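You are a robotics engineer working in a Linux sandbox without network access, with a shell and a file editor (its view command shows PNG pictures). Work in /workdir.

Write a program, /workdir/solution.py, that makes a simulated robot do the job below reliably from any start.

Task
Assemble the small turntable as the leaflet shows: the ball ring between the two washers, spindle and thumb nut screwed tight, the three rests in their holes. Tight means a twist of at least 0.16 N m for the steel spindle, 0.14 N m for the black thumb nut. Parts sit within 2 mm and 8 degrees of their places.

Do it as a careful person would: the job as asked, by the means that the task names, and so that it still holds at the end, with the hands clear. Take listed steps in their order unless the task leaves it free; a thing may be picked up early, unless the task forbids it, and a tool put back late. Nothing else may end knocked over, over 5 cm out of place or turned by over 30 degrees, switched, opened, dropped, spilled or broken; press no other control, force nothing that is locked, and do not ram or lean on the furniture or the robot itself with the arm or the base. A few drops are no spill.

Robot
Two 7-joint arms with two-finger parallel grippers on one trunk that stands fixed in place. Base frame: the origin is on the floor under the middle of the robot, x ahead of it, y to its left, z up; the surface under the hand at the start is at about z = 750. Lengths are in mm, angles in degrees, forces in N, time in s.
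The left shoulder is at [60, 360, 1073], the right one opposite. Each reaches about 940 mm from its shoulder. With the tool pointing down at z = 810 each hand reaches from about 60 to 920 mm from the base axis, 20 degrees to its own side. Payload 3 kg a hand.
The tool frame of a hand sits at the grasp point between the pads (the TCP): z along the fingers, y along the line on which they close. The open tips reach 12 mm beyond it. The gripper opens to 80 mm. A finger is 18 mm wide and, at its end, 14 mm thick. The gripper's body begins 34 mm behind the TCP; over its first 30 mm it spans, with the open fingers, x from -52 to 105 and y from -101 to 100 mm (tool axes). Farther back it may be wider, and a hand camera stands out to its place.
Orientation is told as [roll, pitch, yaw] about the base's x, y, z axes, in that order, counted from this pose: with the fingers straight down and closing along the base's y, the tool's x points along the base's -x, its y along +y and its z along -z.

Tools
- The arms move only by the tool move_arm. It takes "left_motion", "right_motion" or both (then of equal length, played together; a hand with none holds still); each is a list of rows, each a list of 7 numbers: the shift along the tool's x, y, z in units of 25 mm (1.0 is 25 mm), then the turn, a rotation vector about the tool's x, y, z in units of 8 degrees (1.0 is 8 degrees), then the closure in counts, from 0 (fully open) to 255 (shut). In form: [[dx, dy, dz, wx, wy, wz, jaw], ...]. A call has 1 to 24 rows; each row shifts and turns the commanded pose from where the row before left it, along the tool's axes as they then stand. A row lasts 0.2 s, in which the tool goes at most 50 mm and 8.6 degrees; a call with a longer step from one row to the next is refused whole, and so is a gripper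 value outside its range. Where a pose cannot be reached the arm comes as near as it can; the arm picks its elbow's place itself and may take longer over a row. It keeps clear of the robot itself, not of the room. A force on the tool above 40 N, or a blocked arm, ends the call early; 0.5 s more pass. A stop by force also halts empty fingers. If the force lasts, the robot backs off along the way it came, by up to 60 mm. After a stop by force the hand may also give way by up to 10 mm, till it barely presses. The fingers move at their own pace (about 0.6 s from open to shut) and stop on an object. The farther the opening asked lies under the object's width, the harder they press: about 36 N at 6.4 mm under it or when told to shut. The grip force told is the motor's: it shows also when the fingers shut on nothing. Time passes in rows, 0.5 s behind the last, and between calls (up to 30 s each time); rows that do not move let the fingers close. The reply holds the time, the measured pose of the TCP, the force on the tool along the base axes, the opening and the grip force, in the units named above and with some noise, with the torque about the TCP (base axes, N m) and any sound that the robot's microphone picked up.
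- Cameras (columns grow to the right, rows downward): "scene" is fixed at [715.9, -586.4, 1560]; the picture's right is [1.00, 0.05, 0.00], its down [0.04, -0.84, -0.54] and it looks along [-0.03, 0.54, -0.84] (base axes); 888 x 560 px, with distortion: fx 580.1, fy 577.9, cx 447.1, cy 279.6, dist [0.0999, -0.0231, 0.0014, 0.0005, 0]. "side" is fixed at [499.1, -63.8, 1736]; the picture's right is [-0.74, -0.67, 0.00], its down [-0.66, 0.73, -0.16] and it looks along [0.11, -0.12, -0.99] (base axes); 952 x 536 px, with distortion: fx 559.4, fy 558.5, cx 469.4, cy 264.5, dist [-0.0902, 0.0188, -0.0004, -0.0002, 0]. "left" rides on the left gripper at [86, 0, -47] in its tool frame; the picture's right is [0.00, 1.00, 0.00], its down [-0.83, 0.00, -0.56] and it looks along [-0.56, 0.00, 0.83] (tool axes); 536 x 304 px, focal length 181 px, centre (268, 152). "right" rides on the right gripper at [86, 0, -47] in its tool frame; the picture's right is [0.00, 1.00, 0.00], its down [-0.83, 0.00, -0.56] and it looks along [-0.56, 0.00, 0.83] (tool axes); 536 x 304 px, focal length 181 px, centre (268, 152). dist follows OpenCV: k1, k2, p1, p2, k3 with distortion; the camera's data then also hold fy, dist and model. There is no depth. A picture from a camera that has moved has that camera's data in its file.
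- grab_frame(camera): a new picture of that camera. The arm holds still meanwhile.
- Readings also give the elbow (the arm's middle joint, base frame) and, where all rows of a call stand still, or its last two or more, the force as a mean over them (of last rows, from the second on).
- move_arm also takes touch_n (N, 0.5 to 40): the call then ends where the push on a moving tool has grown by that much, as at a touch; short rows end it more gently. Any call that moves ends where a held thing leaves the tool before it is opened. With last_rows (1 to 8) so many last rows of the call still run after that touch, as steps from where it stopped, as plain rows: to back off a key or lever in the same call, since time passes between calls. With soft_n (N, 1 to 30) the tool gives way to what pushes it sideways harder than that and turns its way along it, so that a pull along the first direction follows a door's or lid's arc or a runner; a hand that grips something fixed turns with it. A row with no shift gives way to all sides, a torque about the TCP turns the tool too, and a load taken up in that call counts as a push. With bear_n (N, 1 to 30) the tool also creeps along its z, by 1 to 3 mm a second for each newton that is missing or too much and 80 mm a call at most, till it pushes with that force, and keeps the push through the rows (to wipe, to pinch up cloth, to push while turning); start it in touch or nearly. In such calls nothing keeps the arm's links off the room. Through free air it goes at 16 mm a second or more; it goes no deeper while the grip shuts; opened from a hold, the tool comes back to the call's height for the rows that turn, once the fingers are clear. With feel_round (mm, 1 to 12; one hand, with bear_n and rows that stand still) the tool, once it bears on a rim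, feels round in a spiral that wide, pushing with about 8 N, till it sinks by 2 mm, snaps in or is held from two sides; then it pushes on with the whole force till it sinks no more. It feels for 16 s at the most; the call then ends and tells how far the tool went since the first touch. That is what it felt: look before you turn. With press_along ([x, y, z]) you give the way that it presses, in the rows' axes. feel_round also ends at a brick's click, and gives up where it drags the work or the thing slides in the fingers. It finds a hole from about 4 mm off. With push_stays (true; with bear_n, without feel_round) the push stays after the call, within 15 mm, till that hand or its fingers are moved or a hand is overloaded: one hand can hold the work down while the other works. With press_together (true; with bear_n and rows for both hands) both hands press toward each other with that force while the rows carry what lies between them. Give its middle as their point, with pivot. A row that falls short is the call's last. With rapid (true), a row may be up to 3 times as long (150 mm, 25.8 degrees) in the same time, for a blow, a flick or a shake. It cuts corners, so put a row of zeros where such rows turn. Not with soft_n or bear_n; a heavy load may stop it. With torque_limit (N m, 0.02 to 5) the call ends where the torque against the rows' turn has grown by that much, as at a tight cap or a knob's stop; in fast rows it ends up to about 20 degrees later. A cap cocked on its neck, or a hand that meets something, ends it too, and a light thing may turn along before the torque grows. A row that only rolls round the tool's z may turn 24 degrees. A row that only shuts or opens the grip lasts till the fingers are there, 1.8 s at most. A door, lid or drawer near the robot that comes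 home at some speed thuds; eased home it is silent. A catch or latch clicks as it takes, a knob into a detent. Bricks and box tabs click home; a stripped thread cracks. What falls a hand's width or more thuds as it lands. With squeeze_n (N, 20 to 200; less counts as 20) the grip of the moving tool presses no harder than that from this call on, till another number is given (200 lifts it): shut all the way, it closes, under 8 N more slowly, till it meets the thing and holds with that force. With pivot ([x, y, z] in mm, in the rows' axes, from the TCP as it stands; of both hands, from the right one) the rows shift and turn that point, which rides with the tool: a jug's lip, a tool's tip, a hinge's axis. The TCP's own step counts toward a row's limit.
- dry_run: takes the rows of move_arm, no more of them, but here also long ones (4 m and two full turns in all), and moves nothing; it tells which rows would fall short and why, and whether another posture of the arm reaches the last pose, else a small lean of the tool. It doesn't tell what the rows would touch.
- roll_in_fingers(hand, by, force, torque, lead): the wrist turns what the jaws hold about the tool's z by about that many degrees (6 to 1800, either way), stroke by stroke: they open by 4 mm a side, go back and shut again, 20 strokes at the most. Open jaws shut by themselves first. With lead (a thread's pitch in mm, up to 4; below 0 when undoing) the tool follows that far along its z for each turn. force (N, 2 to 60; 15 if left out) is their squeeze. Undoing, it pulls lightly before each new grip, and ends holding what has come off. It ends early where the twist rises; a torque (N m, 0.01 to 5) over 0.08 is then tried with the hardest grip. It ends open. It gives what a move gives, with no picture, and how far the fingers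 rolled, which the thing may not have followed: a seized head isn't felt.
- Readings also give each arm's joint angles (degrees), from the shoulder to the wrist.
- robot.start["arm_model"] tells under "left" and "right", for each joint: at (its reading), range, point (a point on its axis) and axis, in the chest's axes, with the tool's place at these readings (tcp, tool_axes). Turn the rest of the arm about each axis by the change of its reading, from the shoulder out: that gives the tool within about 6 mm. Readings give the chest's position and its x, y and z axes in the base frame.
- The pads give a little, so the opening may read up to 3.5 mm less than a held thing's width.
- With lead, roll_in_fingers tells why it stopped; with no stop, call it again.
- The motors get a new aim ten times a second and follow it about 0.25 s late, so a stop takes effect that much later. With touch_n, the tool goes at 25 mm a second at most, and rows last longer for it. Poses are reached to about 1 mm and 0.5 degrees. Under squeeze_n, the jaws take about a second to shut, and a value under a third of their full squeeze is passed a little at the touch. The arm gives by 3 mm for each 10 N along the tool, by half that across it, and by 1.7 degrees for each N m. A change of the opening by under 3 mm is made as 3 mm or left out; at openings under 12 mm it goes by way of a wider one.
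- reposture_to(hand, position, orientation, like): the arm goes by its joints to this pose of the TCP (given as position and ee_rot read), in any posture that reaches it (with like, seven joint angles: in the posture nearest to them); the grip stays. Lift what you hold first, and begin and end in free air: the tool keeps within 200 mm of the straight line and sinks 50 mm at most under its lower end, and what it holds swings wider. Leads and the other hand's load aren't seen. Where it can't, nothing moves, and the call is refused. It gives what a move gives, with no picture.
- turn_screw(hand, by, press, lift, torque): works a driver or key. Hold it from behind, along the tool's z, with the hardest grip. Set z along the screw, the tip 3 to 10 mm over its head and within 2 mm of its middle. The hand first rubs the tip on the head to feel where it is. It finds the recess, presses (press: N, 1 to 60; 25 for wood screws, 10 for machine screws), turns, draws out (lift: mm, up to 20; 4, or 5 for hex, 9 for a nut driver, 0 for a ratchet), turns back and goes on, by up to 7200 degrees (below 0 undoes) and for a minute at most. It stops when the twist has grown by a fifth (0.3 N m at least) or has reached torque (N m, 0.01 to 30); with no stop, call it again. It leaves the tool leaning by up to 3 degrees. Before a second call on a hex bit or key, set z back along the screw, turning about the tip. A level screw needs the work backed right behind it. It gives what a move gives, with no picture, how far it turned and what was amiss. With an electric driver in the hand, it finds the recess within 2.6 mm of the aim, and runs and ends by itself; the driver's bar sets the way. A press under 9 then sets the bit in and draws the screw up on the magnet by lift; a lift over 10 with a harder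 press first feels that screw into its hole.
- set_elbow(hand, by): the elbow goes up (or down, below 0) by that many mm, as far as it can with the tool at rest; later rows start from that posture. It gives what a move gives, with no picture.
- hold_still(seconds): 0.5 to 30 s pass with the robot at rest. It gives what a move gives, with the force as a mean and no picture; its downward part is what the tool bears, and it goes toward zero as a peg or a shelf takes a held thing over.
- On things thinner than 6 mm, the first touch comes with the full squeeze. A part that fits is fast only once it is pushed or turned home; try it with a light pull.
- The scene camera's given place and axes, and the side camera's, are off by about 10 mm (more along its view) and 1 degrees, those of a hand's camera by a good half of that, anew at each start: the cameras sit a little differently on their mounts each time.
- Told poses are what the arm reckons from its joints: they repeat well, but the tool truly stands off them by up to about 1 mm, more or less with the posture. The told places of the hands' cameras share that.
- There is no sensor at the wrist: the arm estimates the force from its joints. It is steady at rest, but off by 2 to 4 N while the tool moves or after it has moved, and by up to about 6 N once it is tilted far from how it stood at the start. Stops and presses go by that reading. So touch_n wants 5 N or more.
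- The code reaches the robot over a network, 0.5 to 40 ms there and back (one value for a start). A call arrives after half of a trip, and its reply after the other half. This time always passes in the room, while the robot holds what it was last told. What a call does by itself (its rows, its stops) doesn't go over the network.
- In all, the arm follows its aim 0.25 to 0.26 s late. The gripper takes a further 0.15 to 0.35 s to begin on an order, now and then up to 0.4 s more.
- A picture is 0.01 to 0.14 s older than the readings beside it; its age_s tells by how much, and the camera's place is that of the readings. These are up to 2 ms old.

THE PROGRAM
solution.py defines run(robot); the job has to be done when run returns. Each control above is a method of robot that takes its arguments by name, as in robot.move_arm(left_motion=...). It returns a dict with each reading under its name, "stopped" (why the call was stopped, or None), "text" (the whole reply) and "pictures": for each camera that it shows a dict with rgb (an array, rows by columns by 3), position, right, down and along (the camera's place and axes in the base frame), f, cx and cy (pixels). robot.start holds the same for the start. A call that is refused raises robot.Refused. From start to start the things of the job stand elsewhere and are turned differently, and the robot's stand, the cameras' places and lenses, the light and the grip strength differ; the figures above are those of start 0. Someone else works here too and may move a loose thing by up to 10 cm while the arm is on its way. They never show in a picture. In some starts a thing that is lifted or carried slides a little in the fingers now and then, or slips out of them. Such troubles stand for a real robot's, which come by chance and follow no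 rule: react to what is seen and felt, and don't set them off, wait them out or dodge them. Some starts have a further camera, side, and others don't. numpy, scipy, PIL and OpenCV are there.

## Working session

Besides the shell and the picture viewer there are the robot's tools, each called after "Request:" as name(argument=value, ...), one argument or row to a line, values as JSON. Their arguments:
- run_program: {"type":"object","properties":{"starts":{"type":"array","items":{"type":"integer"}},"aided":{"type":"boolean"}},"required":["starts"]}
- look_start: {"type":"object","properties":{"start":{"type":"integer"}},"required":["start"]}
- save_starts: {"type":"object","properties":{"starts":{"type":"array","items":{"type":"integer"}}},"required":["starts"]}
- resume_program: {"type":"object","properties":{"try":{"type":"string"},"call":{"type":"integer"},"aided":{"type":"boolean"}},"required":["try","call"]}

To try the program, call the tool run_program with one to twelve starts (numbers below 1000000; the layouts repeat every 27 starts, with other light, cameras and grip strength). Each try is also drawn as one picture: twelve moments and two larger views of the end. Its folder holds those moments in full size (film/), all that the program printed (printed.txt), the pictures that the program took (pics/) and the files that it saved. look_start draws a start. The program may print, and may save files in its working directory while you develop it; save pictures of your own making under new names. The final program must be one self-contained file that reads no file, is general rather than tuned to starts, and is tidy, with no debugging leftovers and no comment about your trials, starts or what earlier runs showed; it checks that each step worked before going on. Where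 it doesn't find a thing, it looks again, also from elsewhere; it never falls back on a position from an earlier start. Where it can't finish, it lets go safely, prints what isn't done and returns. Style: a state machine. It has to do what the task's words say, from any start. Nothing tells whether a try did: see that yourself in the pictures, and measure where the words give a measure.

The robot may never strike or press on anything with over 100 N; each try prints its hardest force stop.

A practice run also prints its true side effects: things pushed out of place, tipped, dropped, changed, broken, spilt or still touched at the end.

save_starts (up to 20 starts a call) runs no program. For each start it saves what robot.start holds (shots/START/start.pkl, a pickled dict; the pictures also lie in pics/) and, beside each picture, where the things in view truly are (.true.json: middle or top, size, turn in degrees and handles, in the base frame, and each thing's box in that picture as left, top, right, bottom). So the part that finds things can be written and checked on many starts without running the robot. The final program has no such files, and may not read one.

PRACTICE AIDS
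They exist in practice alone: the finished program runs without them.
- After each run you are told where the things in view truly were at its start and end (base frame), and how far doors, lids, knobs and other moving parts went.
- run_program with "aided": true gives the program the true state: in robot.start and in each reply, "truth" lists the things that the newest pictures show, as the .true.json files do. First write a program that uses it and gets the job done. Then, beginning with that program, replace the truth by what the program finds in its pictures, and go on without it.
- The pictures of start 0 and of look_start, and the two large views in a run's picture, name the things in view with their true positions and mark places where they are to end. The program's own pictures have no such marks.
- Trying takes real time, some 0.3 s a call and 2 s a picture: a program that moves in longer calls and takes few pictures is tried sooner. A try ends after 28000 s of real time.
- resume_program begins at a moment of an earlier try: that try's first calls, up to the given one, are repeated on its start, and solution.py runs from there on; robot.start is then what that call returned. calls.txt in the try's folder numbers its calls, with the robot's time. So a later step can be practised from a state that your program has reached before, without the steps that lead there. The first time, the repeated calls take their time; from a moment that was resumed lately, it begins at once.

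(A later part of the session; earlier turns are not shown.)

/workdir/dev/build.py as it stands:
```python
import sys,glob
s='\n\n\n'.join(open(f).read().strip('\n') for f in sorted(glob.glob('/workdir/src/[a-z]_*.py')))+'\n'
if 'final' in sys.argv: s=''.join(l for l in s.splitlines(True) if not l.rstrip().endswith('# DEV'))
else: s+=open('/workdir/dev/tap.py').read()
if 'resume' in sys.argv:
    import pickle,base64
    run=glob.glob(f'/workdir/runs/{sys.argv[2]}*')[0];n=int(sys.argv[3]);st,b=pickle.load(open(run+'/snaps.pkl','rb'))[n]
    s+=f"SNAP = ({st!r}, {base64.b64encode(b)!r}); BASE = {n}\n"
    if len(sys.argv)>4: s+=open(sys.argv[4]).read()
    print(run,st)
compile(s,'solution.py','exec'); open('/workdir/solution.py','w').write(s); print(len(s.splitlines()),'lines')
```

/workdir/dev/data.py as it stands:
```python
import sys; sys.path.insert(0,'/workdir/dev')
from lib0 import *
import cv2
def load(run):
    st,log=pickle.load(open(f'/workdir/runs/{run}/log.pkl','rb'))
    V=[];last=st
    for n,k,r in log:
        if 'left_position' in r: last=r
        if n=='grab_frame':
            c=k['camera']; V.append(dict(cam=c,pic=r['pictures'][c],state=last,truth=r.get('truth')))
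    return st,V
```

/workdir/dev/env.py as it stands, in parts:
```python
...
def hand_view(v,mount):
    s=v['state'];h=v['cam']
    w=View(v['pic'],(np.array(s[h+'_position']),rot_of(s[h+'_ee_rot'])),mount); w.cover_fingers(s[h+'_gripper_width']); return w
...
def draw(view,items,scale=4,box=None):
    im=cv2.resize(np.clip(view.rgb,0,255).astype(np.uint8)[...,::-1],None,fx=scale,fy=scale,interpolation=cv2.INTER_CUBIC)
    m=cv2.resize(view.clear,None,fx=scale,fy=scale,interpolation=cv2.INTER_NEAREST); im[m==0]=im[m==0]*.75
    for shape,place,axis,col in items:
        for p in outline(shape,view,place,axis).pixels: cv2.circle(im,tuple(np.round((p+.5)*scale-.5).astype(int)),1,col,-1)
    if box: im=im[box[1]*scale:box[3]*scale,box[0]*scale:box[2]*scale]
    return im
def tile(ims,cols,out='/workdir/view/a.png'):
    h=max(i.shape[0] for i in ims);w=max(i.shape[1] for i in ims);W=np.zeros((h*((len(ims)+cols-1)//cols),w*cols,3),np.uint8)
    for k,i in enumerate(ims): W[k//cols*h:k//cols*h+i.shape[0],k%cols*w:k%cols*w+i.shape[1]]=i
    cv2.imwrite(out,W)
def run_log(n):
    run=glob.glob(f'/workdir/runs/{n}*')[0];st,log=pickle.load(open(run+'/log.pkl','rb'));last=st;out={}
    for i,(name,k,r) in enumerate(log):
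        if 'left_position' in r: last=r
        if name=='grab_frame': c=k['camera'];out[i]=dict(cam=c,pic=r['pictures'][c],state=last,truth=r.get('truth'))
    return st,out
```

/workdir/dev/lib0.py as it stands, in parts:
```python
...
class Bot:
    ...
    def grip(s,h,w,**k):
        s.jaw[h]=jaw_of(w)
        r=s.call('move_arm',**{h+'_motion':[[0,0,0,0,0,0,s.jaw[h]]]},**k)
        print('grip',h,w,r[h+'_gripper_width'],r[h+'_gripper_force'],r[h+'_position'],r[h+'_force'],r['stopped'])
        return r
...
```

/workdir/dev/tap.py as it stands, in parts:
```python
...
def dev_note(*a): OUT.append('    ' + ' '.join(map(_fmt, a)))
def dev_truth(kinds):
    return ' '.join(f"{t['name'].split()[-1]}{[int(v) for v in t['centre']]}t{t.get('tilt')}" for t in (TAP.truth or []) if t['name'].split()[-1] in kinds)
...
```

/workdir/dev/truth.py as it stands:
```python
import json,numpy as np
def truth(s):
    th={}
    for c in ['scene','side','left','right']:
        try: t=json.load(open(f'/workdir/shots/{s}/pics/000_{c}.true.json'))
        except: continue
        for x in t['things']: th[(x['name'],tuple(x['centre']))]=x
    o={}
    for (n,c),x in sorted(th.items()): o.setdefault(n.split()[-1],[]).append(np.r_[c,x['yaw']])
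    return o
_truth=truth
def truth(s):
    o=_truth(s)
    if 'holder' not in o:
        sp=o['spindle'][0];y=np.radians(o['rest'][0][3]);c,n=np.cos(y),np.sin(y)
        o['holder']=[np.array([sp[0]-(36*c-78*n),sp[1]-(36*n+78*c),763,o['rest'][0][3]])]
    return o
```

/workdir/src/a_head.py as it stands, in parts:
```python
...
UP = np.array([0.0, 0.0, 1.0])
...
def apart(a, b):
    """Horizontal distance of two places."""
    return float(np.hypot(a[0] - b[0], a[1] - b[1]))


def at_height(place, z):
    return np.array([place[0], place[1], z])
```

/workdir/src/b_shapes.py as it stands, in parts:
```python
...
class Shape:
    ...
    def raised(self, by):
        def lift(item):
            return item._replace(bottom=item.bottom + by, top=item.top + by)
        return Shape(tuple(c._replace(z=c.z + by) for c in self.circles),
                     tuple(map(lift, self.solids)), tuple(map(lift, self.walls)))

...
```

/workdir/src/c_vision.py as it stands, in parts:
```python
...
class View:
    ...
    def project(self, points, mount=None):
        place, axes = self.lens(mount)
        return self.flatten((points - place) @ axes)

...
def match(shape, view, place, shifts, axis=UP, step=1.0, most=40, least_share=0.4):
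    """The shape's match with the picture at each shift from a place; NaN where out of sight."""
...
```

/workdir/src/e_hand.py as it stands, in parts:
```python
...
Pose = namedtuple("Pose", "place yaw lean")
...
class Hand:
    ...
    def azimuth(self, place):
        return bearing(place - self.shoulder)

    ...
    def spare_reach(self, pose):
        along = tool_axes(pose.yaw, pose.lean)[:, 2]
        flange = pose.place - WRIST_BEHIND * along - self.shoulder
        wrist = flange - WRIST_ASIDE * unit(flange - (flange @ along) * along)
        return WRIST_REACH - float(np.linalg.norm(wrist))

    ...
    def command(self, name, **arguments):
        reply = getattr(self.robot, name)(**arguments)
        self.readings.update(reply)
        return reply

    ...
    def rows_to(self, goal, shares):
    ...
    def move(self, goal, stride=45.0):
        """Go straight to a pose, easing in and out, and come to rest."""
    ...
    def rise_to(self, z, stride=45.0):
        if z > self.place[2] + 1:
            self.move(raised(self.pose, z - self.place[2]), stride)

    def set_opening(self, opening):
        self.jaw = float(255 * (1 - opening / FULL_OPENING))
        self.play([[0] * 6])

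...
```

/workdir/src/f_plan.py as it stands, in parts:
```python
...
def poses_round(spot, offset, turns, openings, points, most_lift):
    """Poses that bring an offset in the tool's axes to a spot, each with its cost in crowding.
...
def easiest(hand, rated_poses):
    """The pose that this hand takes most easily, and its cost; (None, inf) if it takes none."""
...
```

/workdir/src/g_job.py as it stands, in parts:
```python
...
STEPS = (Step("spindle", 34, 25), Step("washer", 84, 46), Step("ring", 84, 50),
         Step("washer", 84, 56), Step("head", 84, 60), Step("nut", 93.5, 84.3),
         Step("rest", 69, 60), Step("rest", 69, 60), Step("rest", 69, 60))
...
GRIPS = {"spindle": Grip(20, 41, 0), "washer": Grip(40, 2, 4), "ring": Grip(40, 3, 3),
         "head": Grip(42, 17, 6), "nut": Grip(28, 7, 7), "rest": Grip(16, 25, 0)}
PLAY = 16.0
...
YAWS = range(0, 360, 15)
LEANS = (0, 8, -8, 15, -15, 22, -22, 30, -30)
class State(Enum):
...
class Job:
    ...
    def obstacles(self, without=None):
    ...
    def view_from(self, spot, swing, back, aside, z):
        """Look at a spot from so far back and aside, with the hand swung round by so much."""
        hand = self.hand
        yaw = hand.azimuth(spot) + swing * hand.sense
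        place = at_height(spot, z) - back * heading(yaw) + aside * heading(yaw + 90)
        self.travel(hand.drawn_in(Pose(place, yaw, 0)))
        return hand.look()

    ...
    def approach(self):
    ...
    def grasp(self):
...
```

View /workdir/view/a.png

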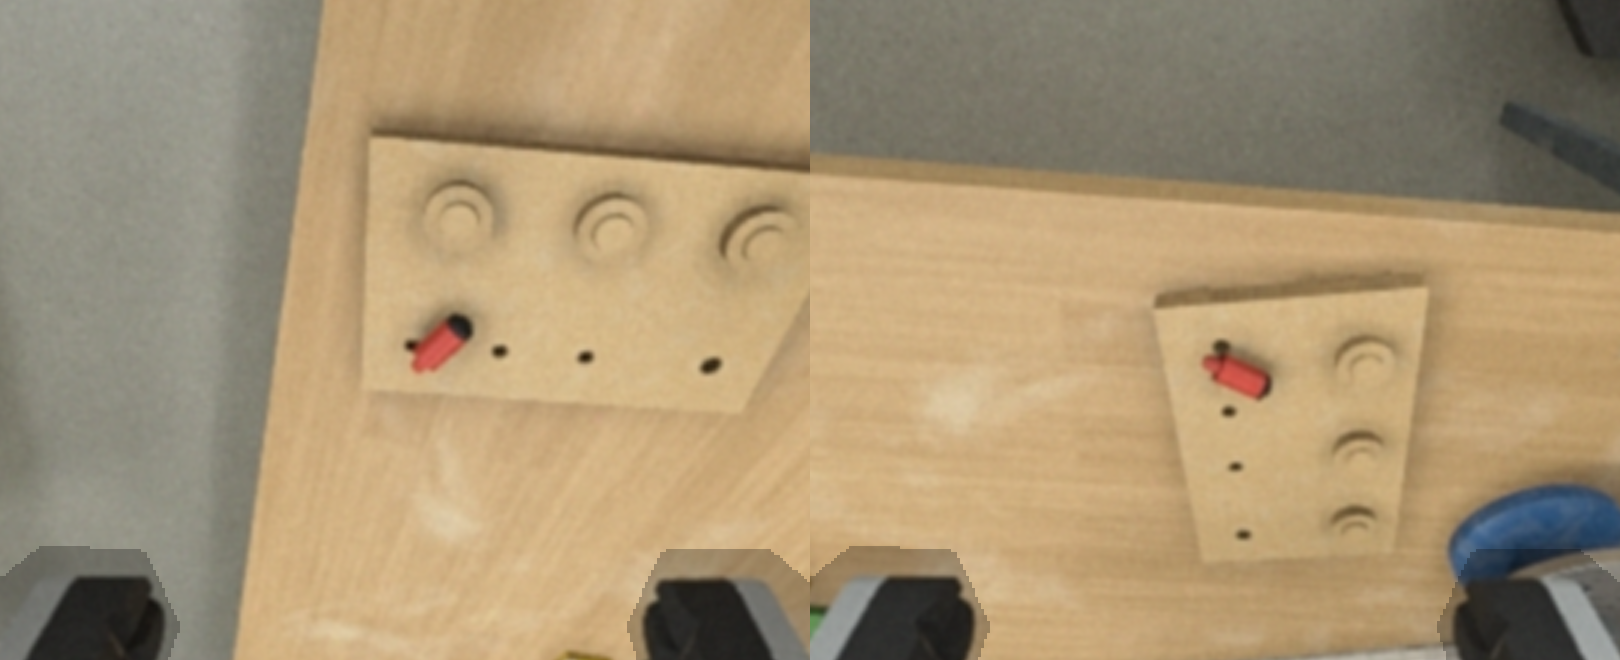

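```bash
cd /workdir && python - <<'EOF'
import json,glob,numpy as np,sys
sys.path.insert(0,'dev')
from truth import truth
t=json.load(open('shots/0/pics/000_scene.true.json'));print([x for x in t['things'] if 'leaf' in x['name']])
for s in range(27):
    o=truth(s)
    if 'leaflet' not in o: print(s,'none');continue
    L=o['leaflet'][0];a=np.radians(L[3]);u=np.array([np.cos(a),np.sin(a)]);n=np.array([-u[1],u[0]])
    print(s,int(L[3]),' '.join(f"{k}({(p[:2]-L[:2])@u:.0f},{(p[:2]-L[:2])@n:.0f})" for k in('foot','head','nut','spindle','ring') for p in o.get(k,[])[:1]), o['foot'][0][:2].astype(int))
EOF
```

```text
[{'name': 'small turntable leaflet', 'centre': [850.0, 74.0, 883.0], 'size': [420.0, 193.0, 265.0], 'yaw': -39.0, 'tilt': 0, 'foot_top_z': [750.0, 1015.0], 'box': [405, 20, 702, 317]}]
0 -39 foot(-66,-238) head(-269,-226) nut(-126,-440) spindle(163,-198) ring(90,-216) [649 -69]
1 -49 foot(129,-222) head(-48,-278) nut(59,-432) spindle(336,-201) ring(262,-211) [655 -88]
2 none
3 -46 foot(-20,-413) head(-128,-238) nut(-137,-476) spindle(281,-313) ring(214,-281) [535  29]
4 -41 foot(-86,-255) head(-309,-217) nut(-254,-366) spindle(139,-233) ring(66,-246) [720 -81]
5 -37 foot(9,-404) head(-175,-246) nut(-187,-410) spindle(281,-304) ring(210,-282) [567 -22]
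6 -36 foot(-117,-412) head(-301,-215) nut(-243,-429) spindle(104,-243) ring(35,-273) [567 -35]
7 -49 foot(97,-199) head(94,-383) nut(-48,-393) spindle(307,-147) ring(244,-188) [701 -11]
8 none
9 -56 foot(82,-225) head(-89,-345) nut(161,-389) spindle(319,-209) ring(247,-231) [677 127]
10 -30 foot(-175,-237) head(-399,-265) nut(-163,-400) spindle(33,-303) ring(-42,-307) [642  36]
11 -48 foot(-164,-239) head(-357,-184) nut(-190,-380) spindle(55,-194) ring(2,-245) [588 113]
12 -45 foot(81,-233) head(-138,-398) nut(54,-431) spindle(308,-272) ring(234,-278) [692  64]
13 -46 foot(-99,-220) head(-294,-234) nut(-53,-372) spindle(110,-197) ring(44,-231) [654  28]
14 -31 foot(-68,-351) head(-229,-229) nut(-244,-386) spindle(185,-287) ring(111,-297) [ 583 -137]
15 none
16 -35 foot(-60,-230) head(-285,-325) nut(-50,-363) spindle(196,-304) ring(123,-287) [650 -29]
17 -48 foot(-198,-417) head(-190,-239) nut(38,-436) spindle(204,-157) ring(137,-190) [397  76]
18 -55 foot(-50,-281) head(-244,-291) nut(-185,-432) spindle(200,-251) ring(126,-265) [653  40]
19 -51 foot(42,-245) head(-129,-393) nut(120,-360) spindle(251,-242) ring(188,-284) [688 123]
20 -88 foot(-124,-230) head(-320,-320) nut(-102,-390) spindle(172,-256) ring(99,-242) [ 493 -408]
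21 -50 foot(51,-240) head(-121,-361) nut(158,-403) spindle(322,-180) ring(253,-209) [607 -43]
22 -50 foot(97,-235) head(-89,-382) nut(157,-361) spindle(320,-261) ring(247,-271) [682 112]
23 -50 foot(-6,-267) head(-220,-257) nut(-127,-455) spindle(230,-211) ring(168,-254) [631  97]
24 -39 foot(-36,-284) head(-241,-256) nut(-64,-409) spindle(199,-251) ring(124,-256) [648 -40]
25 -59 foot(-60,-304) head(-271,-326) nut(-18,-451) spindle(181,-222) ring(108,-238) [589 -78]
26 -49 foot(87,-287) head(-130,-238) nut(-20,-432) spindle(357,-235) ring(284,-218) [633 -86]
```

```bash
cd /workdir && grep -rhoi "[^|]*too hard[^|]*" runs/*/printed.txt | sort | uniq -c | head -3; cat > dev/x_drop.py <<'EOF'
def experiment(job):
    rng = np.random.default_rng(int(job.foot[0])); h = job.hand
    for yaw in (180, 135, 90, 45, -45, -90):
        g = Pose(job.foot + [-50, 0, 130], h.azimuth(job.foot) + yaw, -72)
        r = job.robot.dry_run(right_motion=[[*map(float, r), 0] for r in h.rows_to(g, np.arange(1, 11) / 10)])
        dev_note(yaw, h.spare_reach(g), {k: v for k, v in r.items() if k not in ('pictures', 'truth')})
    for k in (6, 7, 8, 2, 1, 3, 5, 0, 4):
        kind = STEPS[k].kind; grip = GRIPS[kind]
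        part = job.part = next(p for p in job.loose if p.kind == kind)
        job.done = 0; opts = []
        for lean in LEANS:
            opts += [(p, c + abs(lean) / 2) for p, c in poses_round(part.place + grip.height * UP, grip.depth * UP, [(y, lean) for y in YAWS], [grip.width + PLAY] * 2, job.obstacles(), 5)]
        job.pick, _ = easiest(h, opts)
        try:
            s = job.approach()
            if s is State.SEARCH: job.loose.remove(part); continue
            job.grasp()
            start = h.pose; up = rng.uniform(30, 90); f = rng.choice([0, rng.uniform(.1, 1), rng.uniform(.1, 1)])
            h.move(raised(start, up if f == 0 else 80))
            p = h.pose; goal = Pose(p.place + f * at_height(job.foot - p.place, 0) + 10 * UP, p.yaw, p.lean)
            n = 3 + int(apart(goal.place, p.place) / 35)
            rows = [[*map(float, r), 255] for r in h.rows_to(goal, np.arange(1, n + 1) / n)]
            h.jaw = 255 * (1 - (grip.width + 8) / 80)
            for r in rows[-2:]: r[6] = h.jaw
            h.command('move_arm', right_motion=rows + [[0] * 6 + [h.jaw]] * 4)
        except Dropped: dev_note('real drop')
        job.held = None; job.loose.remove(part); spot = h.place
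        h.set_opening(80); h.rise_to(900)
        n0 = len(TAP.log)
        for swing, back in ((-60, 70), (20, 70), (100, 70)): job.view_from(spot, swing, back, 0, 905)
        dev_note('DATA', kind, n0, len(TAP.log), spot, dev_truth([kind]))
EOF
python dev/build.py resume 022_start5 14 dev/x_drop.py; grep -m1 PLAN runs/022_start{5,6,7,8,9,10}/notes.txt | cut -c1-60
```

```text
      1  stopped: it turns too hard, or the strokes slip, at about 0.34 N m
/workdir/runs/022_start5 PLAN
1271 lines
runs/022_start5/notes.txt:#14 t30 0 spindle PLAN foot[567, -
runs/022_start6/notes.txt:#14 t30 0 spindle PLAN foot[567, -
runs/022_start7/notes.txt:#14 t32 0 spindle PLAN foot[701, -
runs/022_start8/notes.txt:#14 t30 0 spindle PLAN foot[687, 1
runs/022_start9/notes.txt:#14 t30 0 spindle PLAN foot[677, 1
runs/022_start10/notes.txt:#14 t31 0 spindle PLAN foot[642, 
```

Request:
resume_program(
  try="022_start5",
  call=14,
  aided=true,
)

```text
start 5: the program ran to its end; ended at 308 s after 183 calls; force stops 0; side effects: none; picture: runs/024_start5/film.png
truly, at the start (base frame, mm): iron turntable foot middle [567.0, -22.0, 767.0], turned 138.0 degrees; steel washer middle [681.0, -111.0, 776.0], turned -61.0 degrees; brass ball ring middle [801.0, -46.0, 777.0], turned -61.0 degrees; steel washer middle [741.0, -78.0, 776.0], turned -61.0 degrees; turntable head middle [515.0, 215.0, 761.0], turned 117.0 degrees; red pot rest middle [785.0, -138.0, 777.0], turned -61.0 degrees; red pot rest middle [745.0, -160.0, 777.0], turned -61.0 degrees; red pot rest middle [705.0, -183.0, 777.0], turned -61.0 degrees; steel spindle middle [845.0, -106.0, 791.0], turned 119.0 degrees; black thumb nut middle [407.0, 91.0, 755.0], turned 115.0 degrees; small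 turntable leaflet middle [803.0, 306.0, 883.0], turned -37.0 degrees; parts holder middle [759.0, -112.0, 763.0], turned -61.0 degrees
truly, at the end (base frame, mm): iron turntable foot middle [567.0, -22.0, 767.0], turned 138.0 degrees; steel washer middle [681.0, -111.0, 776.0], turned -61.0 degrees; brass ball ring middle [701.0, -34.0, 753.0], turned -61.0 degrees; steel washer middle [581.0, -33.0, 786.0], turned -69.0 degrees; turntable head middle [547.0, 51.0, 781.0], turned 119.0 degrees; red pot rest middle [733.0, -111.0, 786.0], turned -61.0 degrees; red pot rest middle [657.0, -18.0, 758.0], turned -104.0 degrees; red pot rest middle [560.0, -110.0, 758.0], turned 11.0 degrees; steel spindle middle [799.0, -89.0, 800.0], turned 119.0 degrees; black thumb nut middle [399.0, 90.0, 755.0], turned 116.0 degrees; parts holder middle [759.0, -112.0, 763.0], turned -61.0 degrees; small turntable leaflet middle [803.0, 306.0, 883.0], turned -37.0 degrees
```

```bash
cd /workdir && grep -v "held\|grasp\|part" runs/024_start5/notes.txt | cut -c1-700
```

```text
    180 309.60 {'stopped': None, 'text': 'right hand would fall short: row 10 (row 10: joint 5 at its end (1 is at the shoulder); short by 9.0 mm and 8.0 degrees; no clear posture reaches the last pose from here; it does with the tool turned by [4.0, 3.0, 14.0] degrees about the base axes)', 'right hand would fall short': 'row 10 (row 10: joint 5 at its end (1 is at the shoulder); short by 9.0 mm and 8.0 degrees; no clear posture reaches the last pose from here; it does with the tool turned by [4.0, 3.0, 14.0] degrees about the base axes)'}
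    135 305.50 {'stopped': None, 'text': 'every row is in reach', 'every row is in reach': ''}
    90 166.56 {'stopped': None, 'text': 'every row is in reach', 'every row is in reach': ''}
    45 24.71 {'stopped': None, 'text': 'every row is in reach', 'every row is in reach': ''}
    -45 39.21 {'stopped': None, 'text': 'every row is in reach', 'every row is in reach': ''}
    -90 186.23 {'stopped': None, 'text': 'every row is in reach', 'every row is in reach': ''}
    DATA rest 20 26 [ 709.9 -100.7  886.5] rest[733, -111, 786]t0 rest[745, -160, 777]t0 rest[705, -183, 777]t0
    DATA rest 39 45 [586.7 -37.6 887.6] rest[733, -111, 786]t0 rest[657, -18, 758]t90 rest[705, -183, 777]t0
    SOUND heard: thud
    DATA rest 58 64 [602.7 -64.7 887.4] rest[733, -111, 786]t0 rest[657, -18, 758]t90 rest[560, -110, 758]t90
    SOUND heard: thud
    DATA ring 79 85 [677.7 -33.9 886.6] ring[701, -34, 753]t0
    DATA washer 98 104 [567.5 -23.3 885.3] washer[681, -111, 776]t0 washer[581, -33, 786]t0
    DATA washer 117 123 [ 681.6 -112.   842.3] washer[681, -111, 776]t0 washer[581, -33, 786]t0
    DATA nut 137 143 [408.   89.4 826.9] nut[399, 90, 755]t0
    DATA spindle 156 162 [793.9 -90.9 903.7] spindle[799, -89, 800]t0
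    DATA head 177 183 [553.1  38.3 877.7] head[547, 51, 781]t16
```

```bash
cd /workdir && python - <<'EOF'
s=open('dev/x_drop.py').read()
a=s.index('    for yaw in (180');b=s.index('    for k in (6')
s=s[:a]+s[b:]
s=s.replace("for k in (6, 7, 8, 2, 1, 3, 5, 0, 4):","for k in (0, 6, 2, 1, 7, 3, 8, 5, 4):").replace("f = rng.choice([0, rng.uniform(.1, 1), rng.uniform(.1, 1)])","f = rng.uniform(.15, 1)").replace("rows[-2:]","rows[-3:]")
open('dev/x_drop.py','w').write(s)
EOF
python dev/build.py resume 022_start7 14 dev/x_drop.py
```

```text
/workdir/runs/022_start7 PLAN
1267 lines
```

Request:
resume_program(
  try="022_start7",
  call=14,
  aided=true,
)

```text
start 7: the program ran to its end; ended at 297 s after 167 calls; force stops 0; side effects: none; picture: runs/025_start7/film.png
truly, at the start (base frame, mm): iron turntable foot middle [701.0, -11.0, 767.0], turned 32.0 degrees; steel washer middle [752.0, -240.0, 776.0], turned -23.0 degrees; brass ball ring middle [806.0, -115.0, 777.0], turned -23.0 degrees; steel washer middle [779.0, -178.0, 776.0], turned -23.0 degrees; turntable head middle [561.0, -129.0, 761.0], turned -52.0 degrees; red pot rest middle [851.0, -197.0, 777.0], turned -23.0 degrees; red pot rest middle [833.0, -240.0, 777.0], turned -23.0 degrees; red pot rest middle [815.0, -282.0, 777.0], turned -23.0 degrees; steel spindle middle [878.0, -135.0, 791.0], turned 157.0 degrees; black thumb nut middle [460.0, -28.0, 755.0], turned -55.0 degrees; small turntable leaflet middle [788.0, 193.0, 883.0], turned -49.0 degrees
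truly, at the end (base frame, mm): iron turntable foot middle [701.0, -11.0, 767.0], turned 32.0 degrees; steel washer middle [708.0, -126.0, 752.0], turned 19.0 degrees; brass ball ring middle [806.0, -116.0, 777.0], turned -78.0 degrees; steel washer middle [754.0, -129.0, 761.0], turned -24.0 degrees; turntable head middle [609.0, -87.0, 772.0], turned -53.0 degrees; red pot rest middle [659.0, -83.0, 758.0], turned -62.0 degrees; red pot rest middle [784.0, -155.0, 786.0], turned -23.0 degrees; red pot rest middle [762.0, -157.0, 786.0], turned -23.0 degrees; steel spindle middle [787.0, -76.0, 775.0], turned -151.0 degrees; black thumb nut middle [609.0, -18.0, 755.0], turned -55.0 degrees; parts holder middle [814.0, -193.0, 763.0], turned -23.0 degrees; small turntable leaflet middle [788.0, 193.0, 883.0], turned -49.0 degrees; door lever middle [715.0, 731.0, 1021.0], turned to -0.0 degrees (shut 0.0, open 40.0)
truly, parts that move: door lever turns from 0 (shut) to 40 (open) degrees: -0 at the start, -0 to -0 on the way, -0 at the end
```

```bash
cd /workdir && python dev/build.py resume 022_start8 14 dev/x_drop.py
```

```text
/workdir/runs/022_start8 PLAN
1267 lines
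```

Request:
resume_program(
  try="022_start8",
  call=14,
  aided=true,
)

```text
start 8: the program ran to its end; ended at 277 s after 159 calls; force stops 0; side effects: none; picture: runs/026_start8/film.png
truly, at the start (base frame, mm): iron turntable foot middle [687.0, 108.0, 767.0], turned 60.0 degrees; steel washer middle [687.0, -72.0, 776.0], turned -44.0 degrees; brass ball ring middle [782.0, 25.0, 777.0], turned -44.0 degrees; steel washer middle [734.0, -23.0, 776.0], turned -44.0 degrees; turntable head middle [517.0, 221.0, 761.0], turned -34.0 degrees; red pot rest middle [794.0, -68.0, 777.0], turned -44.0 degrees; red pot rest middle [762.0, -101.0, 777.0], turned -44.0 degrees; red pot rest middle [730.0, -134.0, 777.0], turned -44.0 degrees; steel spindle middle [842.0, -20.0, 791.0], turned 136.0 degrees; black thumb nut middle [498.0, 4.0, 755.0], turned 165.0 degrees; parts holder middle [762.0, -50.0, 763.0], turned -44.0 degrees
truly, at the end (base frame, mm): iron turntable foot middle [687.0, 108.0, 767.0], turned 60.0 degrees; steel washer middle [686.0, -59.0, 776.0], turned -42.0 degrees; brass ball ring middle [764.0, 58.0, 784.0], turned 67.0 degrees; steel washer middle [698.0, 28.0, 752.0], turned 135.0 degrees; turntable head middle [563.0, 192.0, 761.0], turned -31.0 degrees; red pot rest middle [778.0, -5.0, 774.0], turned -62.0 degrees; red pot rest middle [741.0, -48.0, 786.0], turned -44.0 degrees; red pot rest middle [690.0, 32.0, 762.0], turned -125.0 degrees; steel spindle middle [743.0, 87.0, 776.0], turned -160.0 degrees; black thumb nut middle [535.0, 28.0, 755.0], turned 69.0 degrees; small turntable leaflet middle [862.0, 213.0, 883.0], turned -43.0 degrees; parts holder middle [762.0, -50.0, 763.0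], turned -44.0 degrees
```

```bash
cd /workdir && python dev/build.py resume 022_start10 14 dev/x_drop.py
```

```text
/workdir/runs/022_start10 PLAN
1267 lines
```

Request:
resume_program(
  try="022_start10",
  call=14,
  aided=true,
)

```text
start 10: the program ran to its end; ended at 279 s after 158 calls; force stops 0; side effects: none; picture: runs/027_start10/film.png
truly, at the start (base frame, mm): iron turntable foot middle [642.0, 36.0, 767.0], turned -44.0 degrees; steel washer middle [644.0, -202.0, 776.0], turned -35.0 degrees; brass ball ring middle [722.0, -91.0, 777.0], turned -35.0 degrees; steel washer middle [683.0, -146.0, 776.0], turned -35.0 degrees; turntable head middle [434.0, 124.0, 761.0], turned -52.0 degrees; red pot rest middle [749.0, -181.0, 777.0], turned -35.0 degrees; red pot rest middle [723.0, -218.0, 777.0], turned -35.0 degrees; red pot rest middle [696.0, -256.0, 777.0], turned -35.0 degrees; steel spindle middle [789.0, -125.0, 791.0], turned 145.0 degrees; black thumb nut middle [571.0, -111.0, 755.0], turned -28.0 degrees; parts holder middle [714.0, -168.0, 763.0], turned -35.0 degrees; small turntable leaflet middle [912.0, 154.0, 883.0], turned -30.0 degrees
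truly, at the end (base frame, mm): iron turntable foot middle [642.0, 36.0, 767.0], turned -44.0 degrees; steel washer middle [642.0, -55.0, 752.0], turned -36.0 degrees; brass ball ring middle [735.0, -94.0, 777.0], turned -47.0 degrees; steel washer middle [659.0, -106.0, 761.0], turned -24.0 degrees; turntable head middle [531.0, 84.0, 771.0], turned -51.0 degrees; red pot rest middle [673.0, -28.0, 758.0], turned 130.0 degrees; red pot rest middle [648.0, -92.0, 763.0], turned 93.0 degrees; red pot rest middle [692.0, -232.0, 786.0], turned -36.0 degrees; steel spindle middle [743.0, -58.0, 782.0], turned 10.0 degrees; black thumb nut middle [596.0, -62.0, 755.0], turned -28.0 degrees; parts holder middle [714.0, -168.0, 763.0], turned -35.0 degrees; small turntable leaflet middle [912.0, 154.0, 883.0], turned -30.0 degrees
```

```bash
cd /workdir && grep -h "DATA\|real\|Error" runs/02[567]_*/notes.txt | cut -c1-200
```

```text
    DATA spindle 12 18 [708.4 -15.4 902.5] spindle[792, -77, 777]t74
    DATA rest 31 37 [701.8 -11.2 888.5] rest[696, -111, 758]t90 rest[833, -240, 777]t0 rest[815, -282, 777]t0
    DATA ring 47 53 [763.8 -73.1 887.4] ring[806, -116, 777]t0
    DATA washer 66 72 [ 746.6 -108.2  884.7] washer[752, -240, 776]t0 washer[755, -129, 762]t30
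    DATA rest 85 91 [ 773.1 -136.1  888.4] rest[696, -111, 758]t90 rest[784, -155, 786]t0 rest[815, -282, 777]t0
    DATA washer 104 110 [720.7 -99.7 885.4] washer[708, -126, 752]t0 washer[754, -129, 761]t29
    DATA rest 123 129 [ 746.7 -120.7  887.2] rest[659, -82, 758]t90 rest[784, -155, 786]t0 rest[762, -157, 786]t0
    DATA nut 142 148 [653.3 -14.6 869.6] nut[609, -18, 755]t0
    DATA head 161 167 [639.9 -63.5 878. ] head[609, -87, 772]t8
    DATA spindle 12 18 [730.2  73.2 902.8] spindle[743, 87, 776]t74
    DATA rest 31 37 [747.7   7.3 887.2] rest[778, -5, 774]t90 rest[762, -101, 777]t0 rest[730, -134, 777]t0
    DATA washer 55 61 [714.1  32.1 885.2] washer[687, -72, 776]t0 washer[698, 28, 752]t180
    DATA rest 74 80 [732.1 -17.4 886.9] rest[778, -5, 774]t90 rest[741, -48, 786]t0 rest[730, -134, 777]t0
    DATA washer 93 99 [686.3 -39.9 884.7] washer[686, -59, 776]t23 washer[698, 28, 752]t180
    DATA rest 114 120 [693.7  59.3 886.2] rest[778, -5, 774]t90 rest[741, -48, 786]t0 rest[690, 32, 762]t65
    DATA nut 134 140 [670.9 100.1 870.2] nut[535, 28, 755]t180
    DATA head 153 159 [593.8 169.7 877.8] head[563, 192, 761]t0
    DATA spindle 12 18 [655.3  21.7 903.1] spindle[743, -58, 782]t107
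    DATA rest 31 37 [668.3 -19.  888.1] rest[686, -55, 770]t0 rest[723, -218, 777]t0 rest[696, -256, 777]t0
    DATA washer 55 61 [ 675.5 -113.8  884.9] washer[644, -202, 776]t0 washer[659, -106, 761]t29
    DATA rest 74 80 [653.    5.  886.4] rest[673, -28, 758]t90 rest[648, -93, 763]t113 rest[696, -256, 777]t0
    DATA washer 95 101 [641.7  -9.6 885.2] washer[642, -55, 752]t0 washer[659, -106, 761]t29
    DATA rest 114 120 [ 687.3 -205.3  887.7] rest[673, -28, 758]t90 rest[648, -92, 763]t113 rest[692, -232, 786]t0
    DATA nut 133 139 [611.2 -28.9 868.6] nut[596, -62, 755]t0
    DATA head 152 158 [565.3  68.2 878.2] head[531, 84, 771]t8
```

```bash
cd /workdir && cat > dev/drops.py <<'EOF'
import re
MOUNTS={5:[-5.04,2.31,-3.29,-0.02,-0.3,-0.27],7:[-3.13,-0.94,7.09,0.62,0.11,-0.27],8:[1.04,2.29,-9.49,-0.03,-0.39,0.05],10:[-2.11,1.44,9.87,0.21,0.16,-0.09]}
def drops():
    out=[]
    for run,s in (('024',5),('025',7),('026',8),('027',10)):
        st,v=run_log(run);prev=list(truth(s).items())
        known={k:[p[:3] for p in ps] for k,ps in truth(s).items()}
        for l in open(glob.glob(f'/workdir/runs/{run}*')[0]+'/notes.txt'):
            m=re.match(r' +DATA (\w+) (\d+) (\d+) \[(.*?)\] (.*)',l)
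            if not m: continue
            kind=m[1];ks=[k for k in v if int(m[2])<=k<int(m[3])]
            ts=[(np.array(eval(a),float),int(b)) for a,b in re.findall(r'(\[.*?\])t(\d+)',m[5])]
            ts.sort(key=lambda t:-min(np.linalg.norm(t[0]-p) for p in known[kind]))
            known[kind].append(ts[0][0])
            others=[(t['name'].split()[-1],np.array(t['centre'])) for t in v[ks[-1]]['truth'] if np.linalg.norm(t['centre']-ts[0][0])>3]
            out.append(dict(s=s,kind=kind,views=[hand_view(v[k],np.array(MOUNTS[s])) for k in ks],spot=np.array(m[4].split(),float),centre=ts[0][0],tilt=ts[0][1],others=others))
    return out
def crop(view,c,items=(),r=36,scale=4):
    u,w=np.clip(view.project(c).astype(int),[r,r],[536-r,304-r]);return draw(view,items,scale,(u-r,w-r,u+r,w+r))
EOF
python - <<'EOF'
exec(open('/workdir/dev/env.py').read());exec(open('/workdir/dev/drops.py').read())
D=drops();print([(i,d['kind'],d['tilt']) for i,d in enumerate(D) if d['tilt']>10])
tile([crop(v,d['centre'],r=33,scale=3) for d in D if d['tilt']>10 and d['kind']!='head' for v in d['views'][::2]],8)
EOF
```

```text
[(1, 'rest', 90), (2, 'rest', 90), (8, 'head', 16), (9, 'spindle', 74), (10, 'rest', 90), (12, 'washer', 30), (15, 'rest', 90), (18, 'spindle', 74), (19, 'rest', 90), (20, 'washer', 180), (22, 'washer', 23), (23, 'rest', 65), (24, 'nut', 180), (26, 'spindle', 107), (28, 'washer', 29), (29, 'rest', 113), (31, 'rest', 90)]
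```

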